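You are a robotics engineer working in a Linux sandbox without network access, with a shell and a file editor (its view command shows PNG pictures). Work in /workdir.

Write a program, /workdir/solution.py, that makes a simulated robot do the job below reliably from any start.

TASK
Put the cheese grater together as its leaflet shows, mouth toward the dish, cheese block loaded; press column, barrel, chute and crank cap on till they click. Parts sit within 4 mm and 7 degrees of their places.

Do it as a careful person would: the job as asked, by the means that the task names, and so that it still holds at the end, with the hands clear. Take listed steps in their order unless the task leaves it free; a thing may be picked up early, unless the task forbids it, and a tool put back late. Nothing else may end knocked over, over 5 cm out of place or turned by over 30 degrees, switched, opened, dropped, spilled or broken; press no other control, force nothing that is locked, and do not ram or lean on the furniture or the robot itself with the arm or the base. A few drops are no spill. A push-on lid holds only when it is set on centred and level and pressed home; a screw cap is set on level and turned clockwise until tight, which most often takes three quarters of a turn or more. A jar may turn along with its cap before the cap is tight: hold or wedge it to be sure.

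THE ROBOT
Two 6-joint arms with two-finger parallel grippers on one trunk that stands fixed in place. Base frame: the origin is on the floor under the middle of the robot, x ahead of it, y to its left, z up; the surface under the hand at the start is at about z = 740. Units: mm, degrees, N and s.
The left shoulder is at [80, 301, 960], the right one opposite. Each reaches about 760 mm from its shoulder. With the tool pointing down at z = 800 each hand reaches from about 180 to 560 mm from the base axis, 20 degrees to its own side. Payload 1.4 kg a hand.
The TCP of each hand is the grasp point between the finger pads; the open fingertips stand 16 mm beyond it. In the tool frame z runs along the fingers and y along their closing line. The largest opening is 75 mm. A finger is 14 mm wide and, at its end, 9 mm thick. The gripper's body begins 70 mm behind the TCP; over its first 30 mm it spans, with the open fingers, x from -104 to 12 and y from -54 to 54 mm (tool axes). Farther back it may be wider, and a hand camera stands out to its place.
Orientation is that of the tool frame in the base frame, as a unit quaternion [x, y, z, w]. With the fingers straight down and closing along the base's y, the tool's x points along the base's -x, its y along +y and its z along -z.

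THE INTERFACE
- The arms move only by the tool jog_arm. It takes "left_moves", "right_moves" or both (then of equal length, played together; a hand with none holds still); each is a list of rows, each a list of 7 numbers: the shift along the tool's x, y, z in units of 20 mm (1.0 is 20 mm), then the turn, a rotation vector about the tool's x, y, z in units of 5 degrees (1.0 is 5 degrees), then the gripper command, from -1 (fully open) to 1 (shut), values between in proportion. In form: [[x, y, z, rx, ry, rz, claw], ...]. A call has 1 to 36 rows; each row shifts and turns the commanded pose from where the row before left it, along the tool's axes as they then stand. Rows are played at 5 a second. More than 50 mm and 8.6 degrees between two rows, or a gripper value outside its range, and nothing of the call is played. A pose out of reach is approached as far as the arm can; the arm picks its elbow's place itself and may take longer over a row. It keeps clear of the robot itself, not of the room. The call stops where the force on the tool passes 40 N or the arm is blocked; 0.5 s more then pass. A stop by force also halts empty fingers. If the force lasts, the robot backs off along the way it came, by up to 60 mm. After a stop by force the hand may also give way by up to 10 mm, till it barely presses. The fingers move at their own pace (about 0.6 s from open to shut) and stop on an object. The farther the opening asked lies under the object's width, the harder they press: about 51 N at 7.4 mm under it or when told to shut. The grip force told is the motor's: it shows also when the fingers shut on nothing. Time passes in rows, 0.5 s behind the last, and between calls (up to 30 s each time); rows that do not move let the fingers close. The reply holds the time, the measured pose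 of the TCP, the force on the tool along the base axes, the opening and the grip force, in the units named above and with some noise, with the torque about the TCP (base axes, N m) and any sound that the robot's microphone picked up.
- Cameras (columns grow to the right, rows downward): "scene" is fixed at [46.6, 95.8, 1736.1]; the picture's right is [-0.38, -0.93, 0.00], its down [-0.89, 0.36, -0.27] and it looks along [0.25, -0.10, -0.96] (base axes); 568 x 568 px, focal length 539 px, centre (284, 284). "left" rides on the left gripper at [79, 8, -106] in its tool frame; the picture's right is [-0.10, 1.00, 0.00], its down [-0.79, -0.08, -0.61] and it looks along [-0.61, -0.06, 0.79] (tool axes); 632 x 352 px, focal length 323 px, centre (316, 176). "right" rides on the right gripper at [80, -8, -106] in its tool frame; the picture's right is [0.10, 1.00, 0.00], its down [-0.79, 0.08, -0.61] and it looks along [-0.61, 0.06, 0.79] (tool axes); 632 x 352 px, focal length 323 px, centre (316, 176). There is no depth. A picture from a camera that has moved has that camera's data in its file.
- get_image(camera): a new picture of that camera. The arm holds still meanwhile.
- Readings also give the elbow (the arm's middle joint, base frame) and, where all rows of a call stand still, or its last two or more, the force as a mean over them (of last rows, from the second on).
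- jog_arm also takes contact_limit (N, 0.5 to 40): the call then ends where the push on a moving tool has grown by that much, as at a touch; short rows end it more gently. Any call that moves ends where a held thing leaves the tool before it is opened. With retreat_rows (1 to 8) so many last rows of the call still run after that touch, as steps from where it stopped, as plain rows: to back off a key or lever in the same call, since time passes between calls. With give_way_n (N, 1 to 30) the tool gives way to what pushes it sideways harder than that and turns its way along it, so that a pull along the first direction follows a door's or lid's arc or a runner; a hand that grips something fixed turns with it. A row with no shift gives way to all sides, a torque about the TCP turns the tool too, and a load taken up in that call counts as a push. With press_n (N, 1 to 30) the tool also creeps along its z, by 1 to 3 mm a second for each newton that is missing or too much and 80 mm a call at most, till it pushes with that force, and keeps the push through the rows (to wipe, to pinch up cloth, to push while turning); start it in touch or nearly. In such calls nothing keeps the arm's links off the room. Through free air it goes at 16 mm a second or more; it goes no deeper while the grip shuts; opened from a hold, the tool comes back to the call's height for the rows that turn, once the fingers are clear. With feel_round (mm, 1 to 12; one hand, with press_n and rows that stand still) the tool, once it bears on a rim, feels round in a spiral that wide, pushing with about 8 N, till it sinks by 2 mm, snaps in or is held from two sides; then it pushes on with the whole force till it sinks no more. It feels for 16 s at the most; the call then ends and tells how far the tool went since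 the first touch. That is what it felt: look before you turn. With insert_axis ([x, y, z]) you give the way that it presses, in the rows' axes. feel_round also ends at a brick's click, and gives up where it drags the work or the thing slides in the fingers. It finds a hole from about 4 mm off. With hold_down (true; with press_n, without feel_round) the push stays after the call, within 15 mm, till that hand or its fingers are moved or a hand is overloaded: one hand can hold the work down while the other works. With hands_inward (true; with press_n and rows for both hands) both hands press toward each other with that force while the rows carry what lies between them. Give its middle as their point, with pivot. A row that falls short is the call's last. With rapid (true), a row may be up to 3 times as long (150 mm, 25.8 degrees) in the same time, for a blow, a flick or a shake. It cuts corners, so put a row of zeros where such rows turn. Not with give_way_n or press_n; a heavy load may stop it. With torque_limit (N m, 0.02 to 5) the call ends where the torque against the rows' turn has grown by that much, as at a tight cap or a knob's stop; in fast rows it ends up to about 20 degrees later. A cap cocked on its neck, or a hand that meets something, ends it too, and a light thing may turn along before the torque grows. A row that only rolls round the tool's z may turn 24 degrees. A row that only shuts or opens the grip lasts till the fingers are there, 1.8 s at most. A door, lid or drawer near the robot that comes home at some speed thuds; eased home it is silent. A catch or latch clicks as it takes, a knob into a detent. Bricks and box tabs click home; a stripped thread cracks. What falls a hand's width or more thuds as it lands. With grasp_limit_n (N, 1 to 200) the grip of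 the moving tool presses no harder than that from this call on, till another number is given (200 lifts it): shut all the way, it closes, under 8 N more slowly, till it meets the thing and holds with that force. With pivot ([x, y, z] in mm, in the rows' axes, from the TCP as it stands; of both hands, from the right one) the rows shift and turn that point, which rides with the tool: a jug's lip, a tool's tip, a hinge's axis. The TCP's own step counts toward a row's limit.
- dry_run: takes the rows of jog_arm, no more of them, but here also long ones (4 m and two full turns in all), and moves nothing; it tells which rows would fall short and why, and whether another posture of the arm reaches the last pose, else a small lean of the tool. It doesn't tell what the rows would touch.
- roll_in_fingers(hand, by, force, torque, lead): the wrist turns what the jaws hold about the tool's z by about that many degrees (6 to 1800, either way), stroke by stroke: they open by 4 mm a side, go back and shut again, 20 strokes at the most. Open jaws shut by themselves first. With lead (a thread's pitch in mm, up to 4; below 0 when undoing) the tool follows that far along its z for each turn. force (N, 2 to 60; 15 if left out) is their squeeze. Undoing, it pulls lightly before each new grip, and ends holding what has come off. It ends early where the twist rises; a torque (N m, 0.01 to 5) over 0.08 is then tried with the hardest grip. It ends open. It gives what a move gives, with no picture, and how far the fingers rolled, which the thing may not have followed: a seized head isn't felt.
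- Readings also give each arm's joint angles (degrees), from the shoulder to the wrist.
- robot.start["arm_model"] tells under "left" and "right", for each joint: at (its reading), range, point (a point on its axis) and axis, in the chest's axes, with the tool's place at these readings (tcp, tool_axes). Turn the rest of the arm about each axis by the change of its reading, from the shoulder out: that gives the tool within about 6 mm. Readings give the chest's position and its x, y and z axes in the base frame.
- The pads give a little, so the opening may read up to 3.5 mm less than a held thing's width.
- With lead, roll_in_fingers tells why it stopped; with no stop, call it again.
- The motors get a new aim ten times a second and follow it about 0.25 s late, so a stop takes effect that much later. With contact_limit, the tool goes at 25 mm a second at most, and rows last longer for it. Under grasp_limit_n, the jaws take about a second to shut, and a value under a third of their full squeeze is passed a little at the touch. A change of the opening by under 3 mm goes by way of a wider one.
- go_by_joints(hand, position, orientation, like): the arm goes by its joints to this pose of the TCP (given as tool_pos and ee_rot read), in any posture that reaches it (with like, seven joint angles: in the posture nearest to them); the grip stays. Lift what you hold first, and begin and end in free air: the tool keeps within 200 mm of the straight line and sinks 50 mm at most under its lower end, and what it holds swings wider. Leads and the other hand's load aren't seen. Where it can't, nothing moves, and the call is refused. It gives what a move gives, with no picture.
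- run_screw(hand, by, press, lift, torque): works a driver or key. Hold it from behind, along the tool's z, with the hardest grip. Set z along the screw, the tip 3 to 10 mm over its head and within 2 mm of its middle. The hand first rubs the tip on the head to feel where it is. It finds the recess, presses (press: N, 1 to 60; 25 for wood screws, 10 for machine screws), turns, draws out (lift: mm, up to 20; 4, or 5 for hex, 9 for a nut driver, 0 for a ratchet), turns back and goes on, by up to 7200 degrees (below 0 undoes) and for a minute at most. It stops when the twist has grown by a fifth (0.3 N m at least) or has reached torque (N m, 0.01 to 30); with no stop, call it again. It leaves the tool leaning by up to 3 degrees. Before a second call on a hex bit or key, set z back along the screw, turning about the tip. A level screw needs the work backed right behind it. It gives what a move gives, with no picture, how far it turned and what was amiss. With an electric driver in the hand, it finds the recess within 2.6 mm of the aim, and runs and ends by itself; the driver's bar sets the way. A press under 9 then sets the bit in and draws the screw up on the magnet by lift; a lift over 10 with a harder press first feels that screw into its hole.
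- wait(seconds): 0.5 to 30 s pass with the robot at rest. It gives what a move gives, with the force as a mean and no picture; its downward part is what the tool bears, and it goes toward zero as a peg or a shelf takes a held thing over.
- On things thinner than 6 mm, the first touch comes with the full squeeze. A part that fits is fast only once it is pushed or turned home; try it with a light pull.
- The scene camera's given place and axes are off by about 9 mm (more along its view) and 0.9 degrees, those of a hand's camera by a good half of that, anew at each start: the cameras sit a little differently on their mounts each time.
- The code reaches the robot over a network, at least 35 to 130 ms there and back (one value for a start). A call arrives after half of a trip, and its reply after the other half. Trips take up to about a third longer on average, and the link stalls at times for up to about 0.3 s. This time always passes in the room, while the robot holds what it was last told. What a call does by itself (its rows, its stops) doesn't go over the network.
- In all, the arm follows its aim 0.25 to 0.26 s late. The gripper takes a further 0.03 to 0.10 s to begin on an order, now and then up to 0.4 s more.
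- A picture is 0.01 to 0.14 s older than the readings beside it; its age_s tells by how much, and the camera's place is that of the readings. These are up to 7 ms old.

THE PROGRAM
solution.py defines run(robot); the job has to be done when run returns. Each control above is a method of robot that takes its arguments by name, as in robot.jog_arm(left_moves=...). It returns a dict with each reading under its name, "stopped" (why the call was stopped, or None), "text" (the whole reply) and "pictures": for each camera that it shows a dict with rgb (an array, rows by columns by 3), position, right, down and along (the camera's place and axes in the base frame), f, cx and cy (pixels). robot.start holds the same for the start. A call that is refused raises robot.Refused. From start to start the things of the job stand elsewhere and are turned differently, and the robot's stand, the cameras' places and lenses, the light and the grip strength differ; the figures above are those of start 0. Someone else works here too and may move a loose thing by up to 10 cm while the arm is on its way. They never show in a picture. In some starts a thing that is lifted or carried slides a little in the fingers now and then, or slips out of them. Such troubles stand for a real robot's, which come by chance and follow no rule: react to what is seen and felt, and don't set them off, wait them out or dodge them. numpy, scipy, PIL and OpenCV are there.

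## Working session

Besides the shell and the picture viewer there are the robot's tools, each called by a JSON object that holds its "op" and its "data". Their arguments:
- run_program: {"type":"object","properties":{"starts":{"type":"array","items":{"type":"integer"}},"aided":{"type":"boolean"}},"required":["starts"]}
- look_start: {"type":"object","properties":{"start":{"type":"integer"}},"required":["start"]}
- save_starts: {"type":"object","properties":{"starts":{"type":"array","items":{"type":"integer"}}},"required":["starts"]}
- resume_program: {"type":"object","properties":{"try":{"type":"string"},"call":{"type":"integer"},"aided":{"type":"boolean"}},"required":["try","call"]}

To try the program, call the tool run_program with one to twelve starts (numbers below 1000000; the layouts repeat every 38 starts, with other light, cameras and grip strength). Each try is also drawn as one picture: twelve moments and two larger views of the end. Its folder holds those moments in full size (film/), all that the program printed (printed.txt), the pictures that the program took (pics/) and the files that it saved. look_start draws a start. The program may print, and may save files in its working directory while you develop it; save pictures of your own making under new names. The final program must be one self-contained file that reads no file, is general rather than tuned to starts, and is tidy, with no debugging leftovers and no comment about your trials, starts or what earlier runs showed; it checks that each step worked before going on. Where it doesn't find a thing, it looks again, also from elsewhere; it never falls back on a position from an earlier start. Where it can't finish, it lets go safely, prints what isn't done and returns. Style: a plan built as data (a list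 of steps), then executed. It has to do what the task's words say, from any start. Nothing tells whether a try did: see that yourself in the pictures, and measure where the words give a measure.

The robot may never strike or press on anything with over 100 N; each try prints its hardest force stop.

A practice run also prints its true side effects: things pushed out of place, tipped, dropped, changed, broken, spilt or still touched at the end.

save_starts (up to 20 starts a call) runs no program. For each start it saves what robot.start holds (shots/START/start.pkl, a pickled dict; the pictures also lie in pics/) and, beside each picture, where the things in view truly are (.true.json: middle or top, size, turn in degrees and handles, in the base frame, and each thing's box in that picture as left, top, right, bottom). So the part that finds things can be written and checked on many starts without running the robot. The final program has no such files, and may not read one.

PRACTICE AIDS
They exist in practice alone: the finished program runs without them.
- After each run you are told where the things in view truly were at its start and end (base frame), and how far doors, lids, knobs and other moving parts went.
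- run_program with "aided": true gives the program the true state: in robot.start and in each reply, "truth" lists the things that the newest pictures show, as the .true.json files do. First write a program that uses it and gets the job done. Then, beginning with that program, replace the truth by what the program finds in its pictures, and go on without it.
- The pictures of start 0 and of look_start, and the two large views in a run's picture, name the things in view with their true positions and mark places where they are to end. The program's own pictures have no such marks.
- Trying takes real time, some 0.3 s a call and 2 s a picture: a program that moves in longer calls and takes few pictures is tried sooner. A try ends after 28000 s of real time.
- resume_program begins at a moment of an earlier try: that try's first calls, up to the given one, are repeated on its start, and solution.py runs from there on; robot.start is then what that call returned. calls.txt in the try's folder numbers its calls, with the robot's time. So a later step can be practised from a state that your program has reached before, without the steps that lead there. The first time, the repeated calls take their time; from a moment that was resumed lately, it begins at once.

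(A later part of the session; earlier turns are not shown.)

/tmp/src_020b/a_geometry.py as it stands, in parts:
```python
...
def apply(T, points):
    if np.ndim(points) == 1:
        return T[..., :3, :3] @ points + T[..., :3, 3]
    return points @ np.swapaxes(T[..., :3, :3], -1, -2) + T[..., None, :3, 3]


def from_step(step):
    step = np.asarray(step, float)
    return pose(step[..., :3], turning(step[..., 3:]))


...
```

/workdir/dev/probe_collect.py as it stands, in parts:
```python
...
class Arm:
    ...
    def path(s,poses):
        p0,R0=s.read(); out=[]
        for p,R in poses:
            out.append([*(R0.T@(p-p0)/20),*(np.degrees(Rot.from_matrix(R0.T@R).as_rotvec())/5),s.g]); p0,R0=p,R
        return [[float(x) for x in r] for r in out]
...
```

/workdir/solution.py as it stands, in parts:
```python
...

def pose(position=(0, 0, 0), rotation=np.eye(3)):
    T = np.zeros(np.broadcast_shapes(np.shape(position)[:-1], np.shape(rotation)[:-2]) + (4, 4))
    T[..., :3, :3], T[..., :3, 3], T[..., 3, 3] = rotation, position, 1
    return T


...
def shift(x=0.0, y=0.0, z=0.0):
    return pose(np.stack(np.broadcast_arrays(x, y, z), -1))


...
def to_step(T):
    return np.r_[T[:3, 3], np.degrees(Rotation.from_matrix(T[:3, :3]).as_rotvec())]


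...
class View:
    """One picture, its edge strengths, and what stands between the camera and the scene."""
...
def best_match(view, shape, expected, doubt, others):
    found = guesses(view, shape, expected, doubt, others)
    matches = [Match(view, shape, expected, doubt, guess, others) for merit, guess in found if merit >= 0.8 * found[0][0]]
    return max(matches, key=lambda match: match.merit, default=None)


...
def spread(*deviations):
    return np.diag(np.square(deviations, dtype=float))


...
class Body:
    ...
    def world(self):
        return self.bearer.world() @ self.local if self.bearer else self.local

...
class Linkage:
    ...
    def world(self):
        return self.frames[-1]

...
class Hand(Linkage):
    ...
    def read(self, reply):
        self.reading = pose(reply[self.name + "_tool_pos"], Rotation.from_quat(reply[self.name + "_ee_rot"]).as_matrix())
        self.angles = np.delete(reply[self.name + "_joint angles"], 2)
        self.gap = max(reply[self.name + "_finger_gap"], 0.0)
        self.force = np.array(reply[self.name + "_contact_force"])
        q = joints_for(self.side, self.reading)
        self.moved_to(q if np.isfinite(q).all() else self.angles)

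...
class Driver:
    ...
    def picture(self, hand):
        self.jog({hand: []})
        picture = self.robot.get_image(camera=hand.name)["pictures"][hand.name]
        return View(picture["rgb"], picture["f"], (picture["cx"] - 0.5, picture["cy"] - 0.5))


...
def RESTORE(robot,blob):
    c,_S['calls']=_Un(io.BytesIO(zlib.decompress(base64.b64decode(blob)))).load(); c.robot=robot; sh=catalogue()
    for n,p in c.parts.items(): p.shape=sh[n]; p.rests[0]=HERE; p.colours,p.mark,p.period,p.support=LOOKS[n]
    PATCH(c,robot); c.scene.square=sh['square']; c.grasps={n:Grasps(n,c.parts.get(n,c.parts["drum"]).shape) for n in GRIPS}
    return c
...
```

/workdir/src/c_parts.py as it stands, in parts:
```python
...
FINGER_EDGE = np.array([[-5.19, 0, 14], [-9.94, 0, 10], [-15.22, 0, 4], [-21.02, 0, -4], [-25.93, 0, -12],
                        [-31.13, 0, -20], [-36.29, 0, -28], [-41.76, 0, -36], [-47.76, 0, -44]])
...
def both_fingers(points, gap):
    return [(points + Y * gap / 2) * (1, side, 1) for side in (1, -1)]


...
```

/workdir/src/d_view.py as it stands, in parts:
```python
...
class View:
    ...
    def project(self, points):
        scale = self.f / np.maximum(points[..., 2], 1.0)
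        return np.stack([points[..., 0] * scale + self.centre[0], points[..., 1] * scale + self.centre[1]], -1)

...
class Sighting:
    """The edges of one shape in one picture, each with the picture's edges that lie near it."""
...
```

View /workdir/view/a.png

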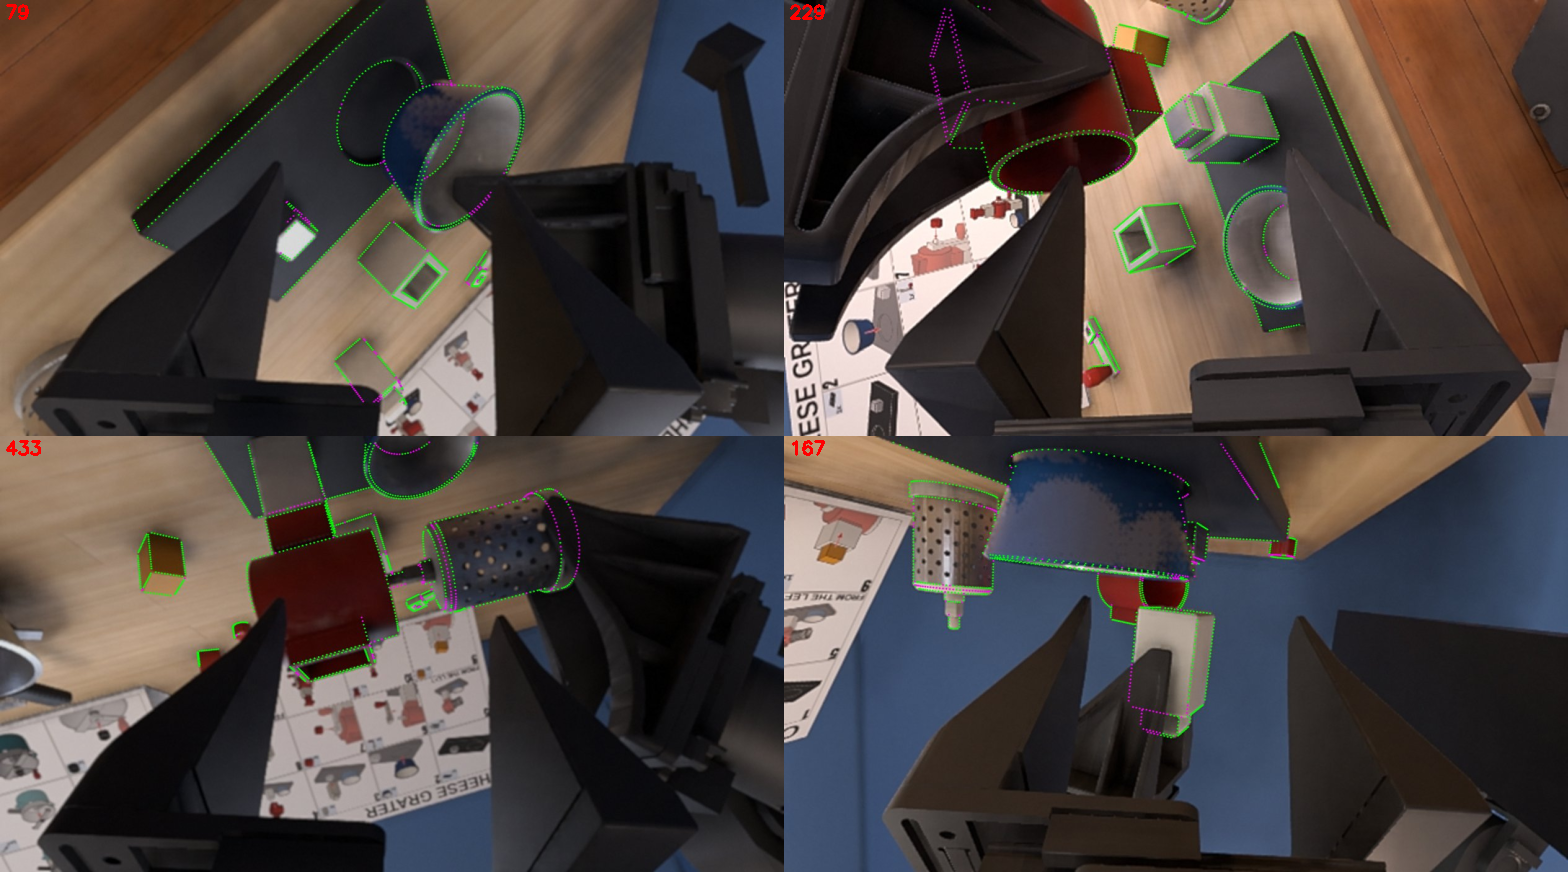

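```bash
cd /workdir && grep -B8 -A1 "^\[229 " runs/021_start40/log.txt | grep "held\|LOOK\|jog" | cut -c1-170; cat > dev/pic.py <<'EOF'
import sys,glob,json,os; sys.path.insert(0,'/workdir')
from solution import *
import solution
def pic(run,call):
    calls=[int(l.split()[0]) for l in open(f'/workdir/runs/{run}/calls.txt') if 'get_image' in l]
    files=sorted([f for f in glob.glob(f'/workdir/runs/{run}/pics/*.png') if not os.path.basename(f).startswith('000')],key=lambda f:int(os.path.basename(f).split('_')[0]))
    f=files[calls.index(call)]; j=json.load(open(f[:-4]+'.json'))
    v=View(cv2.imread(f)[:,:,::-1],j['f'],(j['cx']-.5,j['cy']-.5))
    return v,pose(j['position'],Rotation.from_matrix(np.c_[j['right'],j['down'],j['along']]).as_matrix()),f
def ck(run,call):
    import base64
    return solution.RESTORE(None,base64.b64encode(open(f'/workdir/runs/{run}/ck_{call:04d}.bin','rb').read()))
EOF
ls runs/021_start40/ck* runs/021_start68/ck* runs/021_start43/ck*| xargs -n1 basename | tr '\n' ' '; cd dev; python - <<'EOF'
from pic import *
v,C,f=pic('021_start40',229); print(f,C)
c=ck('021_start40',161); foot=c.parts['foot'].world(); sh=c.parts
m=best_match(v,sh['foot'].shape,inv(C)@foot,spread(8,8,8,2,2,2),[]); print(m.support,m.count)
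B=m.seen_at@shift(41,0,71.6+40)
b=best_match(v,sh['barrel'].shape,B,spread(3,3,3,1.5,1.5,1.5),[]); print(b.support,to_step(inv(B)@b.seen_at))
np.save('/tmp/B.npy',b.seen_at)
EOF
```

```text
[222 278s]    held [  10.1    0.1   51.5 -178.    -0.    25.6]
[223 285s]  jog r 28 sum [ 139.6  -57.9  -77.4  -15.1    8.2 -152. ] at [322.4  22.2 907. ] F [ 3.9  3.3 -1.2] gap 56.1  
[224 286s]  jog r 1 sum [0. 0. 0. 0. 0. 0.] at [322.4  22.5 906.9] F [ 3.4  3.5 -0.2] gap 56.1  
[225 286s] LOOK r foot:0.89/60/1 barrel:0.70/260/1 chute:0.84/211/3 column:0.75/94/4 crank:0.68/94/1 | miss [] lost []
[225 286s]    held [ 10.3   0.3  50.9 178.3  -0.  -24.3]
[226 287s]  jog l 3 sum [0. 0. 0. 0. 0. 0.] at [ 247.7  302.8 1077.4] F [ 0.4 -0.5  0. ] gap 73.4  
[227 292s]  jog l 17 sum [121.7 -83.4 232.1  37.1  20.5 -69.6] at [274.2  88.5 891.6] F [-3.3  1.   0.8] gap 73.4  
[228 292s]  jog l 1 sum [0. 0. 0. 0. 0. 0.] at [274.3  88.4 891.7] F [-2.1  1.   0.6] gap 73.4  
[229 292s] LOOK l barrel:0.75/286/1 column:0.75/247/4 chute:0.83/237/2 foot:0.92/202/4 dish:0.76/167/6 crank:0.69/112/7 cheese:0.87/60/1 drum:0.70/55/0 | miss [] lost []
[230 297s]  jog l 17 sum [-122.9   63.3 -241.8  -38.6  -21.2   68.2] at [ 254.9  300.3 1077.2] F [-0.2 -1.3 -3.1] gap 73.4  
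ck_0000.bin ck_0052.bin ck_0104.bin ck_0161.bin ck_0259.bin ck_0521.bin ck_0522.bin ck_0000.bin ck_0045.bin ck_0077.bin ck_0080.bin ck_0143.bin ck_0199.bin ck_0278.bin ck_0432.bin ck_0433.bin ck_0488.bin ck_0510.bin ck_0530.bin ck_0558.bin ck_0617.bin ck_0731.bin ck_0845.bin ck_0959.bin ck_1073.bin ck_1187.bin ck_1302.bin ck_0000.bin ck_0048.bin ck_0087.bin ck_0096.bin ck_0143.bin ck_0217.bin ck_0265.bin ck_0266.bin /workdir/runs/021_start40/pics/263_left.png [[ -0.6   0.4   0.7 178.8]
 [  0.3   0.9  -0.2 111.4]
 [ -0.7   0.1  -0.7 985.5]
 [  0.    0.    0.    1. ]]
0.4544599653302062 269
0.5658439554979656 [ 8.7 -0.4  1.4 -0.5 -0.5 -0.4]
```

```bash
cd /workdir/dev; python - <<'EOF'
from pic import *
v,C,f=pic('021_start40',229)
c=ck('021_start40',161); sh=c.parts
best=None
for n,loc in (('column',shift(45,0,17.6)),):
    m=best_match(v,sh[n].shape,inv(C)@sh['foot'].world()@loc,spread(8,8,8,2,2,2),[]); print(m.support,m.count)
B=m.seen_at@shift(-4,0,54+40)
b=best_match(v,sh['barrel'].shape,B,spread(2,2,3,1.5,1.5,1.5),[]); print(b.support,to_step(inv(B)@b.seen_at))
T=b.seen_at@inv(from_step([10.3,0.3,50.9,178.3,0,-24.3]))
im=cv2.resize(cv2.convertScaleAbs(v.rgb[:,:,::-1],alpha=2.2),None,fx=3,fy=3,interpolation=cv2.INTER_CUBIC)
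s=Sighting(v,sh['barrel'].shape,b.seen_at,reach=0)
for q in s.origins*3+1: cv2.circle(im,tuple(map(int,q)),1,(0,255,0),-1)
eye=inv(T)[:3,3]; print(eye); y=-np.sign(eye[1])*28
for yy,col in ((-y,(0,255,255)),):
  for x in range(-100,11,10):
    for z in range(-80,21,10):
        q=v.project(apply(T,np.array([x,yy,z],float)))*3+1; cv2.circle(im,tuple(map(int,q)),3 if x%50 or z%50 else 6,col,-1)
for P in both_fingers(FINGER_EDGE,56):
    for q in v.project(apply(T,P))*3+1: cv2.circle(im,tuple(map(int,q)),4,(255,0,255),-1)
for x in range(-100,-40,10):
    for z in range(-70,-29,10):
        q=v.project(apply(T,np.array([x,y,z],float)))*3+1; cv2.circle(im,tuple(map(int,q)),3 if x%50 or z%50 else 6,(255,255,0),-1)
cv2.imwrite('/workdir/view/a.png',im[:950,:1150])
EOF
```

```text
0.77558011499357 252
0.5649020419342324 [ 7.  -2.   4.4 -0.5 -0.5 -0.1]
[-118.   136.5  -48.1]
```

View /workdir/view/a.png

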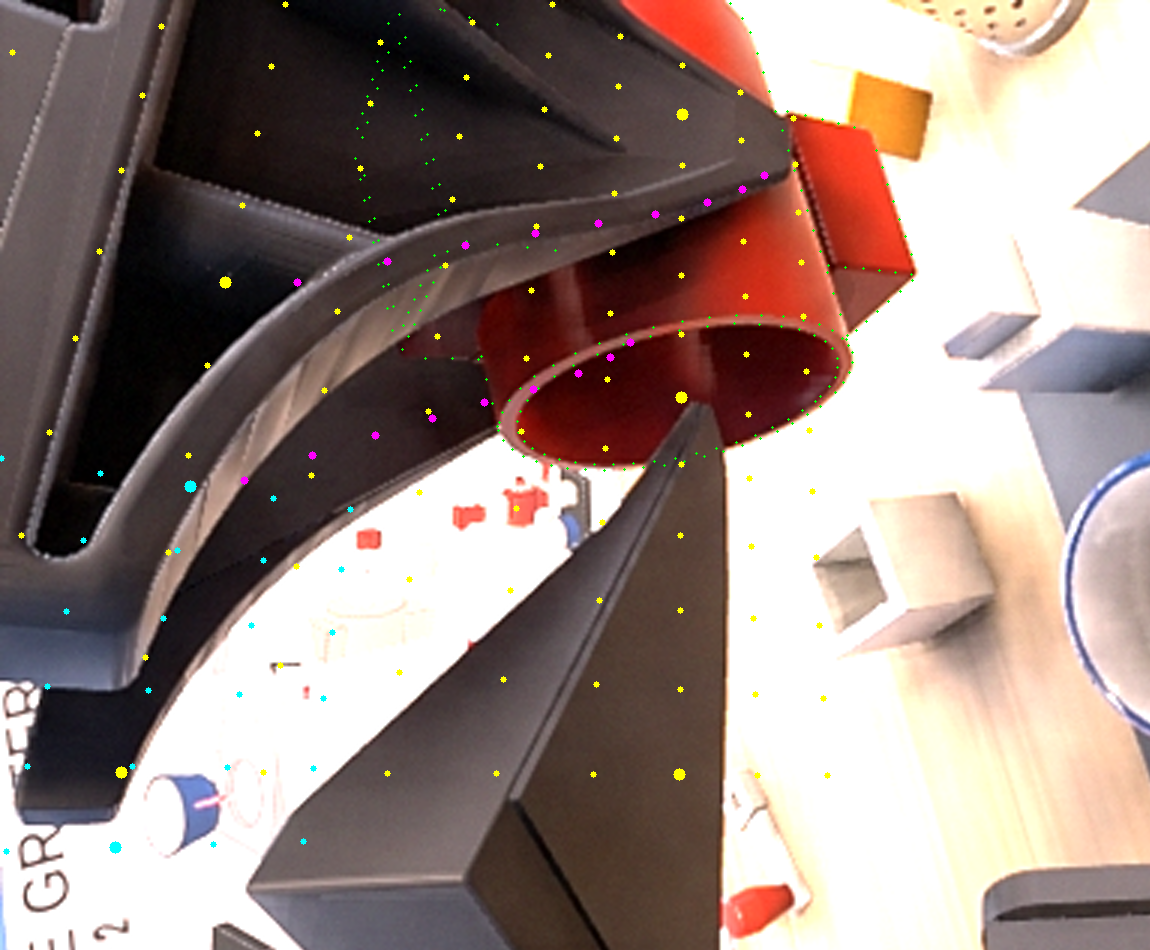

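```bash
cd /workdir && wc -l src/*.py
```

```text
   128 src/a_geometry.py
   157 src/b_shape.py
    89 src/c_parts.py
   267 src/d_view.py
   170 src/e_belief.py
    84 src/f_scene.py
   124 src/g_space.py
    75 src/h_grasps.py
   236 src/i_driver.py
   140 src/j_cell.py
   146 src/k_planner.py
   177 src/l_skills.py
   274 src/m_fitting.py
   102 src/z_main.py
  2169 total
```

```bash
cd /workdir && cat src/c_parts.py src/g_space.py
```

```text
# ---------------------------------------------------------------- the parts
# Each has its origin in the middle of the face that it stands on.

WOOD, RED, YELLOW, PALE, DARK, BLUE = range(6)


def catalogue():
    s = {name: Shape() for name in
         ("foot", "dish", "column", "barrel", "drum", "crank", "cap", "chute", "cheese", "pusher", "hopper", "square")}
    s["foot"].prism([(85, 50, 0), (85, 50, 17.1)], bevel=2.7)
    s["foot"].prism([(11, 11, 17.1), (11, 11, 33.7), (9, 9, 35.7)], shift(45), bevel=0.3, stands=True)
    s["foot"].lathe([(35, 17.1), (29.8, 17.1), (29.8, 13.1), (0, 13.1)], shift(-35.5), rims=[1])
    s["dish"].lathe([(0, 0), (25.3, 0), (36, 34), (32.9, 34), (24.8, 4.8), (0, 4.8)], bevel=1.0,
                    bore=[(24.8, 4.8), (33.2, 35)])
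    s["column"].prism([(17, 17, 0), (17, 17, 54)], bevel=0.7)
    s["column"].prism([(11, 11, 54), (11, 11, 67), (9, 9, 69)], bevel=0.3, stands=True)
    s["barrel"].lathe([(26.6, -27), (26.6, -32), (29.5, -32), (29.5, 32), (6.4, 32), (6.4, 28)],
                      shift(z=48) @ spin(Y, 90), bore=[(26.6, -33), (26.6, 28)])
    s["barrel"].prism([(19.8, 16.9, 68), (19.8, 16.9, 86)], shift(4), hole=(16.8, 13.9), rims=[1])
    s["barrel"].prism([(16.7, 16.2, 0), (16.7, 16.2, 28)], shift(4), rims=[0])
    s["drum"].lathe([(21.7, 9), (21.7, 0), (27.2, 0), (27.2, 9.7), (0, 9.7)])
    s["drum"].lathe([(0, 9.7), (25, 9.7), (25, 64.1), (25, 66.5), (22.7, 68.8), (0, 68.8)], bevel=0.3, rims=[2, 3, 4])
    s["drum"].lathe([(0, 68.8), (6, 68.8), (6, 76.3), (0, 76.3)])
    s["drum"].lathe([(0, 76.3), (4, 76.3), (4, 85), (0, 85)], rims=[], smooth=[])
    s["square"].SPACING, s["cap"].SPACING = 0.8, 1.3
    s["square"].prism([(4, 4, 76.3), (4, 4, 85)], bevel=0.3, stands=True)
    s["drum"].lathe([(0, 85), (3.4, 85), (3.4, 96), (0, 96)], bevel=1.0, rims=[2])
    s["crank"].prism([(11, 11, 0), (11, 11, 9.9)], shift(-25.2), hole=(4.4, 4.4))
    s["crank"].prism([(25.5, 8.1, 0), (25.5, 8.1, 5.8)], shift(9.4), bevel=1.0)
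    s["crank"].lathe([(0, 5.8), (5.3, 5.8), (10, 26.5), (8.5, 37.7), (0, 37.7)], shift(26.2), bevel=2.0, rims=[1, 3])
    s["cap"].lathe([(0, 0), (10.2, 0), (10.2, 14.7), (0, 14.7)], bevel=1.3)
    s["chute"].prism([(23.5, 20.4, 0), (23.5, 20.4, 42.8)], hole=(16.9, 13.9))
    s["cheese"].prism([(14.9, 11.9, 0), (14.9, 11.9, 35.9)], bevel=1.3)
    s["pusher"].prism([(15.8, 13.1, 0), (15.8, 13.1, 51.3)], rims=[0])
    s["pusher"].prism([(21.8, 18.8, 50.3), (21.8, 18.8, 61.6)], bevel=3.2)
    s["hopper"].lathe([(0, 0), (55, 0), (79, 60), (75, 60), (50, 3), (0, 3)], rims=[2, 3], smooth=[], bore=[(50, 3), (75.5, 61)])
    s["hopper"].block(shift(113), (37, 11), (0, 62))
    return {name: shape.done() for name, shape in s.items()}


# For each: its colours, the main one first; a level ring (x, y, z, radius) that shows the main colour;
# the turn after which it looks the same; the share of its edges that a picture should bear out.
LOOKS = {
    "foot": ((DARK, PALE, BLUE), (0, 0, 17, 28), 360, 0.62),
    "hopper": ((PALE, WOOD, DARK, BLUE), (0, 0, 60, 0), 1, 0.55),
    "barrel": ((RED, DARK), (0, 0, 55, 22), 360, 0.58),
    "drum": ((PALE, WOOD, DARK), (0, 0, 69, 17), 1, 0.5),
    "dish": ((PALE, BLUE, DARK), (0, 0, 34, 22), 1, 0.55),
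    "pusher": ((RED,), (0, 0, 58, 14), 180, 0.6),
    "chute": ((PALE, WOOD, DARK), (0, 0, 43, 19), 180, 0.58),
    "column": ((PALE, WOOD, DARK), (0, 0, 62, 8), 90, 0.48),
    "cheese": ((YELLOW,), (0, 0, 28, 8), 180, 0.67),
    "crank": ((RED, PALE, DARK), (26.2, 0, 30, 5), 360, 0.62),
    "cap": ((RED,), (0, 0, 12, 6), 1, 0.65),
}

# The turns (rotation vectors) by which each may come to lie when it is not upright.
TOPPLES = {
    "barrel": [(0, 90, 0), (0, -90, 0), (108, 0, 0), (-110, 0, 0), (180, 0, 0)],
    "drum": [(0, 92.2, 0)],
    "dish": [(180, 0, 0), (0, 72.5, 0)],
    "pusher": [(83.8, 0, 0), (0, 83.6, 0), (180, 0, 0)],
    "chute": [(90, 0, 0), (0, 90, 0), (180, 0, 0)],
    "column": [(0, 90, 0)],
    "cheese": [(90, 0, 0), (0, 90, 0)],
    "crank": [(90, 0, 0), (-90, 0, 0)],
    "cap": [(0, 90, 0), (180, 0, 0)],
}

# A finger's outline in the tool frame, from its inner face outward: along its back, and along the far edge of its pad.
FINGER_BACK = np.array([[6.6, 2.1, 14], [7.25, 2.3, 10], [7.45, 3.2, 4], [7.43, 4.67, -4], [7.34, 6.05, -12],
                        [7.77, 8.59, -20], [7.71, 12.08, -28], [7.75, 15.36, -36], [7.73, 18.73, -44], [8.03, 21.7, -52]])
FINGER_EDGE = np.array([[-5.19, 0, 14], [-9.94, 0, 10], [-15.22, 0, 4], [-21.02, 0, -4], [-25.93, 0, -12],
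                        [-31.13, 0, -20], [-36.29, 0, -28], [-41.76, 0, -36], [-47.76, 0, -44]])
FINGER_TIP = np.array([[5.3, 0.3, 16], [5.3, 1.7, 16]])


def both_fingers(points, gap):
    return [(points + Y * gap / 2) * (1, side, 1) for side in (1, -1)]


def finger_shape(gap):
    shape = Shape()
    for outline in (FINGER_BACK, FINGER_EDGE, FINGER_TIP):
        for points in both_fingers(outline, gap):
            for p, q in zip(points, points[1:]):
                shape.line(p, q, X, -Z, 0.0)
    shape.solid(grid((-9, -8), (0, 1), (-80, -79)))
    return shape.done()
# ---------------------------------------------------------------- free space
# The arm and the hand are sets of balls (x, y, z, radius).

OPEN = 75.0
LINK_BALLS = {
    1: [(0, 0, z, 48) for z in (60, 130, 200)],
    2: [(0, 0, 0, 62)] + [(-60, 0, z, 44) for z in (20, 70, 120, 170, 220)],
    3: [(0, 0, 0, 48), (0, 0, 40, 42), (0, 0, 74, 42), (-50, 0, 74, 42)],
}
PALM_BALLS = np.array([(x, y, -85, 20) for x in (-89, -60, -31, -3) for y in (-45, -15, 15, 45)]
                      + [(-44, 0, z, 38) for z in (-115, -145)] + [(-84, 0, -120, 22)]
                      + [(x, 0, -113, 15) for x in (10, 35, 60)] + [(85, 0, -114, 25)], float)
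FINGER_BALLS = np.array([(x, radius, z, radius)
                         for z, radius, far in ((11.5, 4.5, -7), (5, 4.5, -14), (-2, 4.5, -20), (-10, 5, -25), (-20, 6, -31),
                                                (-31, 8, -38), (-44, 11, -48), (-60, 13, -72))
                         for x in np.linspace(7.5 - radius, far + radius, int((7.5 - far) / radius / 1.6) + 1)])


def finger_balls(gap):
    return np.vstack([(FINGER_BALLS + (0, gap / 2, 0, 0)) * (1, side, 1, 1) for side in (1, -1)])


def carried(T, balls):
    balls = np.asarray(balls, float)
    centres = apply(T, balls[:, :3])
    return np.concatenate([centres, np.broadcast_to(balls[:, 3:], centres.shape[:-1] + (1,))], -1)


def arm_balls(frames, extra):
    """The balls of the links, of the palm and of what else rides with the tool."""
    links = [carried(frames[link], balls) for link, balls in LINK_BALLS.items()]
    return np.concatenate(links + [carried(frames[-1], np.vstack([PALM_BALLS, extra]))], -2)


class Room:
    """The table and what stands round it. Until they are seen, the wall and the leaflet are taken to be near."""

    def __init__(self):
        self.wall, self.leaflet, self.mill = 420.0, 580.0, -180.0
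        self.borders = {BLUE: np.zeros((0, 3)), PALE: np.zeros((0, 3))}

    def study(self, view, camera):
        """Measures where the table's wood meets the blue wall and the white leaflet."""
        colours = np.where(view.blocked | view.silhouette(view.screens), -1, view.colours.astype(int))
        wood = cv2.morphologyEx(np.uint8(colours == WOOD), cv2.MORPH_OPEN, np.ones((9, 9)))
        if camera[2, 3] < TABLE + 250:
            return
        for colour in self.borders:
            _, labels, sizes, _ = cv2.connectedComponentsWithStats(np.uint8(colours == colour))
            large = np.uint8((sizes[labels, cv2.CC_STAT_AREA] > 5000) & (labels > 0))
            points = on_level(view, camera, np.argwhere(wood & grown(large, 5))[:, ::-1], TABLE)
            x, y, _ = points.T
            chosen = (y > 350) & (x > 250) & (x < 700) if colour == BLUE else (x > 540) & (np.abs(y - 50) < 180)
            self.borders[colour] = np.vstack([self.borders[colour], points[chosen]])
        if len(self.borders[BLUE]) > 300:
            self.wall = np.median(self.borders[BLUE][:, 1])
        if len(self.borders[PALE]) > 600:
            self.leaflet = np.percentile(self.borders[PALE][:, 0], 30)

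    def distance(self, points):
        x, y, z = np.moveaxis(points, -1, 0)
        ramp = (self.leaflet - x) * 0.89 + (z - TABLE) * 0.45
        return np.min([self.wall - 6 - y, np.maximum(ramp - 6, z - TABLE - 275), np.maximum(y - self.mill, z - TABLE - 105),
                       np.maximum(x - 172, z - 880), np.hypot(x, y) - 70], 0)


class Space:
    """Tells how far sets of balls keep from the room, from some parts and from other balls."""

    FAR = 30.0

    def __init__(self, room, placed, balls=None):
        self.room, self.balls = room, balls
        self.placed = [(shape, inv(there), apply(there, shape.middle)) for shape, there in placed]

    def clearance(self, balls, table=True):
        flat = balls.reshape(-1, 4)
        centres, radii = flat[:, :3], flat[:, 3]
        gaps = np.minimum(self.room.distance(centres), centres[:, 2] - TABLE if table else np.inf) - radii
        for shape, into, middle in self.placed:
            near = np.flatnonzero(cdist([middle], centres)[0] < 1.4 * shape.radius + radii + self.FAR)
            gaps[near] = np.minimum(gaps[near], shape.distance(apply(into, centres[near])) - radii[near])
        if self.balls is not None:
            big = self.balls[self.balls[:, 3] > 7]
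            gaps = np.minimum(gaps, (cdist(centres, big[:, :3]) - big[:, 3]).min(1) - radii - 12)
        return np.minimum(gaps.reshape(balls.shape[:-1]).min(-1), self.FAR)


def joint_line(a, b, degrees):
    return np.linspace(a, b, int(np.abs((b - a) * (1.5, 1.5, 1.2, 0.8, 0.6, 0.5)).max() / degrees) + 2)


def find_route(clearance, start, goal, rng):
    """Joint angles to pass through, found by growing a tree from either end; `clearance` rates arrays of them."""
    ends = clearance(np.array([start, goal]))

    def free(a, b):
        line = joint_line(a, b, 1.5)
        wanted = [end - 2 + 2.5 * np.abs(line - q).max(1) for end, q in zip(ends, (start, goal))]
        return np.all(clearance(line) > np.minimum(np.min(wanted, 0), 18))

    trees, route = [[[start]], [[goal]]], [start, goal] if free(start, goal) else None
    for attempt in range(900):
        if route:
            break
        aim = start + (goal - start) * rng.uniform(-0.1, 1.1) + rng.normal(size=6) * (10 + attempt / 15) * (0.6, 1, 1, 1, 1, 1)
        aim = np.clip(aim - (0, 10, 0, 0, 0, 0), LOWEST + (5, 5, 30, 5, 15, 5), HIGHEST - (5, 5, 5, 5, 15, 5))
        reached = []
        for tree in trees:
            branch = min(tree, key=lambda branch: norm(branch[-1] - aim))
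            near = branch[-1] + (aim - branch[-1]) * min(1, 12 / norm(aim - branch[-1]))
            if free(branch[-1], near):
                reached += [branch + [aim]] * int(free(near, aim))
                tree.append(branch + [aim if reached and reached[-1][0] is branch[0] else near])
        if len(reached) == 2:
            route = reached[0] + reached[1][-2::-1]
    if route is None:
        return None
    route = [q for a, b in zip(route, route[1:]) for q in np.linspace(a, b, 5)[:-1]] + [goal]
    for _ in range(60):
        i, j = sorted(rng.integers(len(route), size=2))
        if j > i + 1 and free(route[i], route[j]):
            del route[i + 1:j]
    return route
```

```bash
cd /workdir && cat src/h_grasps.py src/i_driver.py
```

```text
# ---------------------------------------------------------------- grasps

HOVER = 55.0


@dataclass
class Grip:
    """Fingers round `point`, closing along `across`, with the point `depth` beyond the TCP; `flat` if on flat faces."""
    point: tuple
    across: np.ndarray
    width: float
    depth: float = 0.0
    cost: float = 0.0
    flat: bool = True


GRIPS = {
    "foot": [Grip((45, 0, 25), axis, 22, 12) for axis in (X, Y)],
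    "dish": [Grip(tuple(31.4 * out + 24 * Z), 0.957 * out - 0.29 * Z, 4, 10, flat=False) for out in spokes(12)],
    "column": [Grip((0, 0, z), axis, 34, 0, cost) for axis in (X, Y) for z, cost in ((38, 0), (22, 2))],
    "barrel": [Grip((4, 0, 52), Y, 59, flat=False), Grip((4, 0, 80), Y, 33.8, 11, 6)],
    "drum": [Grip((0, 0, z), axis, width, depth, flat=False) for axis in (X, Y) for z, width, depth in ((52, 50, 0), (5, 54.4, 8))],
    "flange": [Grip((0, 0, -9), Y, 47, 9)],
    "crank": [Grip((-25.2, 0, 7.5), Y, 22, 12)] + [Grip((26.2, 0, 27), out, 20, 10, 8, False) for out in spokes(16)[:8]],
    "cap": [Grip((0, 0, 8.5), out, 20.2, 12, flat=False) for out in spokes(20)[:10]],
    "chute": [Grip((0, 0, 28), Y, 40.8), Grip((0, 0, 28), X, 47)],
    "cheese": [Grip((0, 0, z), axis, width, 10) for z in (6, 30) for axis, width in ((Y, 23.8), (X, 29.8))],
    "pusher": [Grip((0, 0, 54), Y, 37.6, 4), Grip((0, 0, 54), X, 43.6, 4), Grip((0, 0, 28), Y, 26.2, 8), Grip((0, 0, 28), X, 31.6, 8)],
}
TILTS = {"crank": (0, 15, 23, 30, 37, 44, 50), "cap": (0, 15, 23, 30, 37, 44, 136), "foot": (0, 15, 30),
         "drum": (10, 30, 42, 54, 60, 90, 105, 120, 135, 150)}
USUAL_TILTS = (*range(0, 181, 15), 22, 37, 52)


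class Grasps:
    """Every way of holding one part: the tool's poses in the part's frame."""

    def __init__(self, name, shape):
        rows = []
        for grip in GRIPS[name]:
            for across in (grip.across, -grip.across):
                down = unit(across * across[2] - Z)
                frame = pose(grip.point, np.c_[np.cross(across, down), across, down])
                for tilt in np.unique(np.outer((1, -1), TILTS.get(name, USUAL_TILTS)) % 360):
                    rows.append((frame @ spin(Y, tilt) @ shift(z=-grip.depth), grip.width, grip.cost, grip.flat))
        poses, widths, costs, flats = map(np.array, zip(*rows))
        gaps = np.minimum(widths + (20 if name == "dish" else 14), OPEN)
        opened, shut = (np.array([finger_balls(gap) for gap in openings]) for openings in (gaps, widths))
        fits = (shape.distance(apply(poses, PALM_BALLS[:, :3])) > PALM_BALLS[:, 3]).all(1)
        if name == "dish":
            x, y, z = np.moveaxis(apply(poses, opened[..., :3]), -1, 0)
            fits &= (np.hypot(np.hypot(x, y) - 34.5, z - 33) > opened[..., 3] + 5).all(1) & (poses[:, 2, 2] < -0.7)
        else:
            fits &= (shape.distance(apply(poses, shut[..., :3])) > shut[..., 3] - 1).all(1)
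        self.poses, self.widths, self.gaps, self.costs, self.flats = (values[fits] for values in (poses, widths, gaps, costs, flats))
        self.fingers = np.hstack([opened, shut])[fits]

    def rate(self, hand, space, places, away):
        """How well the hand can hold the part at each of its places with each grasp, and come and go along `away`."""
        tools = places[:, None] @ self.poses
        scores = np.full(tools.shape[:2], -np.inf)
        at, grasp = np.nonzero((apply(tools, PALM_BALLS[:, :3])[..., 2] > TABLE + PALM_BALLS[:, 3]).all(-1))
        if len(at):
            tools = tools[at, grasp]
            joints = hand.joints_at(np.stack([tools, pose(away) @ tools, tools @ shift(z=-HOVER)]))
            ease = leeway(joints).min(0)
            at, grasp, tools, joints, ease = at[ease > 4], grasp[ease > 4], tools[ease > 4], joints[:, ease > 4], ease[ease > 4]
        if len(at):
            fingers = self.fingers[grasp]
            tips = space.clearance(np.concatenate([apply(tools, fingers[..., :3]), fingers[..., 3:]], -1))
            body = space.clearance(arm_balls(hand.frames_at(joints), np.zeros((0, 4)))).min(0)
            score = np.minimum(ease, 18) + np.minimum(tips, 6) + 0.7 * np.minimum(body, 18) - self.costs[grasp]
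            score += 3 * np.minimum(body - 2, 0) + 8 * np.minimum(tips - 1, 0)
            scores[at, grasp] = np.where((tips > 0) & (body > -3), score, -np.inf)
        return scores
# ---------------------------------------------------------------- moving the arms

class Setback(Exception):
    """Something did not go as planned; the step may be tried again."""


class Hand(Linkage):
    """One arm. Each joint trails its aim by `lag` degrees: by its friction, and by what it pushes.

    `haven` is a pose in free air to which the hand can go straight back."""

    FRICTION = np.array([0.08, 0.16, 0.15, 0.6, 0.55, 0.5])
    STIFFNESS = np.array([6, 6, 6, 0.45, 0.45, 0.45])

    def __init__(self, belief, name, start):
        super().__init__(belief, SIDES[name])
        self.name, self.claw, self.lag = name, -1.0, np.zeros(6)
        self.held, self.move, self.grip = None, None, 0.0
        self.read(start)
        self.haven = self.world()
        picture = start["pictures"][name]
        given = pose(picture["position"], Rotation.from_matrix(np.c_[picture["right"], picture["down"], picture["along"]]).as_matrix())
        self.camera = Body(belief)
        self.camera.put(self, inv(self.reading) @ given, spread(3, 3, 7, 0.3, 0.3, 0.3))

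    def read(self, reply):
        self.reading = pose(reply[self.name + "_tool_pos"], Rotation.from_quat(reply[self.name + "_ee_rot"]).as_matrix())
        self.angles = np.delete(reply[self.name + "_joint angles"], 2)
        self.gap = max(reply[self.name + "_finger_gap"], 0.0)
        self.force = np.array(reply[self.name + "_contact_force"])
        q = joints_for(self.side, self.reading)
        self.moved_to(q if np.isfinite(q).all() else self.angles)

    def load_balls(self):
        """The balls of the fingers and of what they hold."""
        load = [carried(self.held.local, self.held.shape.balls)] if self.held else []
        return np.vstack([finger_balls(self.gap), *load])

    def balls(self):
        return arm_balls(self.frames, self.load_balls())

    def idle_lag(self, turns=0.0):
        return np.clip(self.lag + turns, -self.FRICTION, self.FRICTION)

    def turns_for(self, target, point, force=np.zeros(3)):
        """How the aims must change for a point of the tool to reach its place in a true pose, and to push there.

        A wrist joint is not turned back for a trifle: the big joints make up for it."""
        here = apply(self.world(), point)
        levers = np.array([np.cross(T[:3, :3] @ axis, here - T[:3, 3]) for T, axis in zip(self.frames, joint_axes(self.side))]).T
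        turns = self.joints_at(target) - self.joints_at(self.world())
        if not np.isfinite(turns).all():
            raise Setback(f"the {self.name} hand does not reach there")
        turns[3:] *= ((turns * self.lag > 0) | (np.abs(turns) > 0.5))[3:]
        miss = apply(target, point) - apply(self.frames_at(self.q + turns)[-1], point)
        turns[:3] += np.linalg.lstsq(np.radians(levers[:, :3]), miss, rcond=0.06)[0]
        turns += force @ levers / 1000 / self.STIFFNESS
        return np.where(np.abs(turns) > 0.02, turns + self.FRICTION * np.sign(turns), self.idle_lag()) - self.lag


@dataclass
class Track:
    """A hand's straight way to a true pose of its TCP. `point` of the tool is kept on it, and pushes with `push`."""
    hand: Hand
    end: np.ndarray
    way: np.ndarray
    point: np.ndarray
    push: float = 0.0
    idle: float = 2.5

    def at(self, short):
        return pose(-short * self.way) @ self.end

    def miss(self):
        return apply(self.end, self.point) - apply(self.hand.world(), self.point)

    def short(self):
        return self.miss() @ self.way

    def aside(self):
        return self.miss() - self.short() * self.way

    def yield_sideways(self):
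        """Moves the track over to where the point is."""
        self.end = pose(-self.aside()) @ self.end

    def resistance(self):
        return max(-self.hand.force @ self.way - self.idle, 0)

    def left(self):
        """How far there truly is to go, allowing for the arm's bending."""
        return self.short() + BENDING * self.resistance()

    def turns(self, short):
        return self.hand.turns_for(self.at(short), self.point, self.push * self.way)


class Driver:
    """Plays paths on the robot and keeps the readings up to date."""

    ROW = np.array([20.0, 20, 20, 5, 5, 5])

    def __init__(self, robot, belief):
        self.robot, self.clicks, self.pops = robot, 0, 0
        self.hands = [Hand(belief, name, robot.start) for name in SIDES]

    def other(self, hand):
        return self.hands[hand is self.hands[0]]

    def jog(self, paths, still=1, **options):
        """Takes the aims of each hand's joints through a list of changes, and then stands still for some rows."""
        rows, angles = {}, {hand: hand.angles for hand in paths}
        for hand, path in paths.items():
            poses = linkage(hand.side, hand.q + hand.lag + np.vstack([np.zeros(6), *path]))[-1]
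            steps = [to_step(step) for step in inv(poses[:-1]) @ poses[1:]] + [np.zeros(6)] * still
            rows[hand.name + "_moves"] = [[*map(float, step / self.ROW), hand.claw] for step in steps]
        for first in range(0, len(steps), 36):
            try:
                reply = self.robot.jog_arm(**{name: moves[first:first + 36] for name, moves in rows.items()}, **options)
            except self.robot.Refused as refusal:
                raise Setback(f"a move was refused: {refusal}") from refusal
            for hand in self.hands:
                hand.read(reply)
            heard = " ".join(line for line in reply["text"].splitlines() if line.startswith("heard"))
            self.clicks, self.pops = self.clicks + heard.count("snap"), self.pops + heard.count("pop")
            LOG("jog", self, rows, options, reply)  # dev
            if reply["stopped"]:
                for hand in paths:
                    hand.lag = np.zeros(6)
                raise Setback(f"a move was stopped: {reply['stopped']}")
        for hand, path in paths.items():
            hand.lag = hand.lag + (path[-1] if len(path) else 0) - (hand.angles - angles[hand])

    def nudge(self, turns):
        """Changes the aims of each hand's joints in a straight line."""
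        count = max(int(np.abs(turn * (1.5, 1.5, 1.3, 0.8, 0.7, 0.5)).max() / 2.5) for turn in turns.values()) + 1
        self.jog({hand: np.outer(np.arange(1, count + 1) / count, turn) for hand, turn in turns.items()})

    def set_gap(self, hand, gap, **options):
        claw = float(np.clip(1 - 2 * gap / OPEN, -1, 1))
        if claw != hand.claw:
            hand.claw = claw
            self.jog({hand: []}, still=3, **options)

    def follow(self, hand, route):
        """Goes through joint angles in free air, easing in and out."""
        line = np.vstack([joint_line(a, b, 0.3) for a, b in zip(route, route[1:])])
        readings = linkage(hand.side, line)[-1]
        distances, angles = apart(readings[:-1], readings[1:])
        along = np.r_[0, np.cumsum(np.maximum(distances / (26 if hand.held else 36), angles / 6.5))]
        rows, at = [line[0]], 0.0
        while at < along[-1]:
            at += min(1, 0.35 + 0.5 * at, 0.2 + 0.4 * (along[-1] - at))
            rows.append(line[min(np.searchsorted(along, at), len(along) - 1)])
        hand.lag = hand.idle_lag()
        self.jog({hand: np.array(rows[1:] or rows) - line[0]})
        for turns in np.diff(rows, axis=0):
            hand.lag = hand.idle_lag(turns)
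        hand.haven = hand.world()

    def step_to(self, hand, target, point=np.zeros(3)):
        """One short move through free air to a true pose of the TCP."""
        way = unit(target[:3, 3] - hand.world()[:3, 3])
        hand.lag = hand.idle_lag()
        self.nudge({hand: hand.turns_for(target, point)})
        LOG("step", self, hand, target, point)  # dev
        if hand.force @ way < -15 and (target - hand.world())[:3, 3] @ way > 2.5:
            self.relax(hand)
            raise Setback(f"the {hand.name} hand met something")

    def creep(self, hand, target, pace, point=np.zeros(3)):
        """Goes straight to a true pose in short moves, each of which makes up for the last one's error."""
        start = hand.world()
        step = to_step(inv(start) @ target)
        count = int(max(norm(step[:3]) / pace, norm(step[3:]) / 6)) + 1
        for k in range(1, count + 1):
            self.step_to(hand, start @ from_step(step * k / count), point)

    def line_up(self, track, short, within, pace):
        """Comes to a place on a track, with the track's point this near to the line."""
        self.creep(track.hand, track.at(short), pace, track.point)
        track.idle += min(track.resistance(), 6)
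        for tries in range(8):
            misses = norm(track.aside()), 0.5 * abs(track.short() - short), 0.5 * apart(track.hand.world(), track.end)[1]
            if max(misses) < within * (1 + 0.1 * tries):
                break
            self.step_to(track.hand, track.at(short), track.point)
        track.hand.lag = track.hand.idle_lag()

    def slide(self, track, short, newtons, pace):
        """Goes on along a track till it is this short of the end, something clicks, or this force gets it no farther."""
        clicks, stalls = self.clicks, 0
        for _ in range(80):
            before = track.short()
            if track.left() < short + 0.3 or self.clicks > clicks or stalls > 1 or track.resistance() > newtons + 2:
                break
            step = np.clip(track.left() - short, 0.8, pace)
            self.nudge({track.hand: track.turns(before - step)})
            LOG("slide", self, track)  # dev
            if before - track.short() > 0.45 * step:
                track.push, stalls = max(track.push - 1, 0), 0
            else:
                stalls += track.push >= newtons - 2
                track.push = min(1.15 * track.push + 1.5, newtons - 2)

    def feel_round(self, track, short, reach, twist):
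        """Slides in a spiral over a rim, twisting to and fro, till the track goes on to this depth; tells whether it did."""
        hand, centre = track.hand, apply(track.end, track.point)
        end, first, drag = track.end, unit(np.cross(track.way, (0.6, 0.5, 0.6))), 1.0
        for k in range(int(np.pi * reach ** 2)):
            if track.left() < short:
                break
            radius, before = np.sqrt((k + 1) / np.pi), track.short()
            aside = radius * turning(360 * radius * track.way) @ first
            track.end = pose(centre + aside) @ spin(track.way, twist * np.sin(1.1 * k)) @ pose(-centre) @ end
            wanted = track.aside()
            self.nudge({hand: hand.turns_for(track.at(before - 0.7), track.point, 1.5 * track.way + drag * unit(wanted))})
            drag = np.clip(drag + 1.5 * track.aside() @ wanted / (wanted @ wanted + 0.2) - 0.2, 0, 3.5)
            LOG("feel", self, track, aside, drag)  # dev
            if before - track.short() > 0.9:
                track.yield_sideways()
                self.slide(track, short - 1.5, 4, 1.5)
        track.yield_sideways()
        return track.left() < short

    def relax(self, *hands):
        """Takes the push off."""
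        for share in (0.5, 0.7, 1, 1, 1):
            if all(np.all(np.abs(hand.lag) < hand.FRICTION + 0.08) for hand in hands):
                break
            self.nudge({hand: -share * hand.lag for hand in hands})

    def picture(self, hand):
        self.jog({hand: []})
        picture = self.robot.get_image(camera=hand.name)["pictures"][hand.name]
        return View(picture["rgb"], picture["f"], (picture["cx"] - 0.5, picture["cy"] - 0.5))
```

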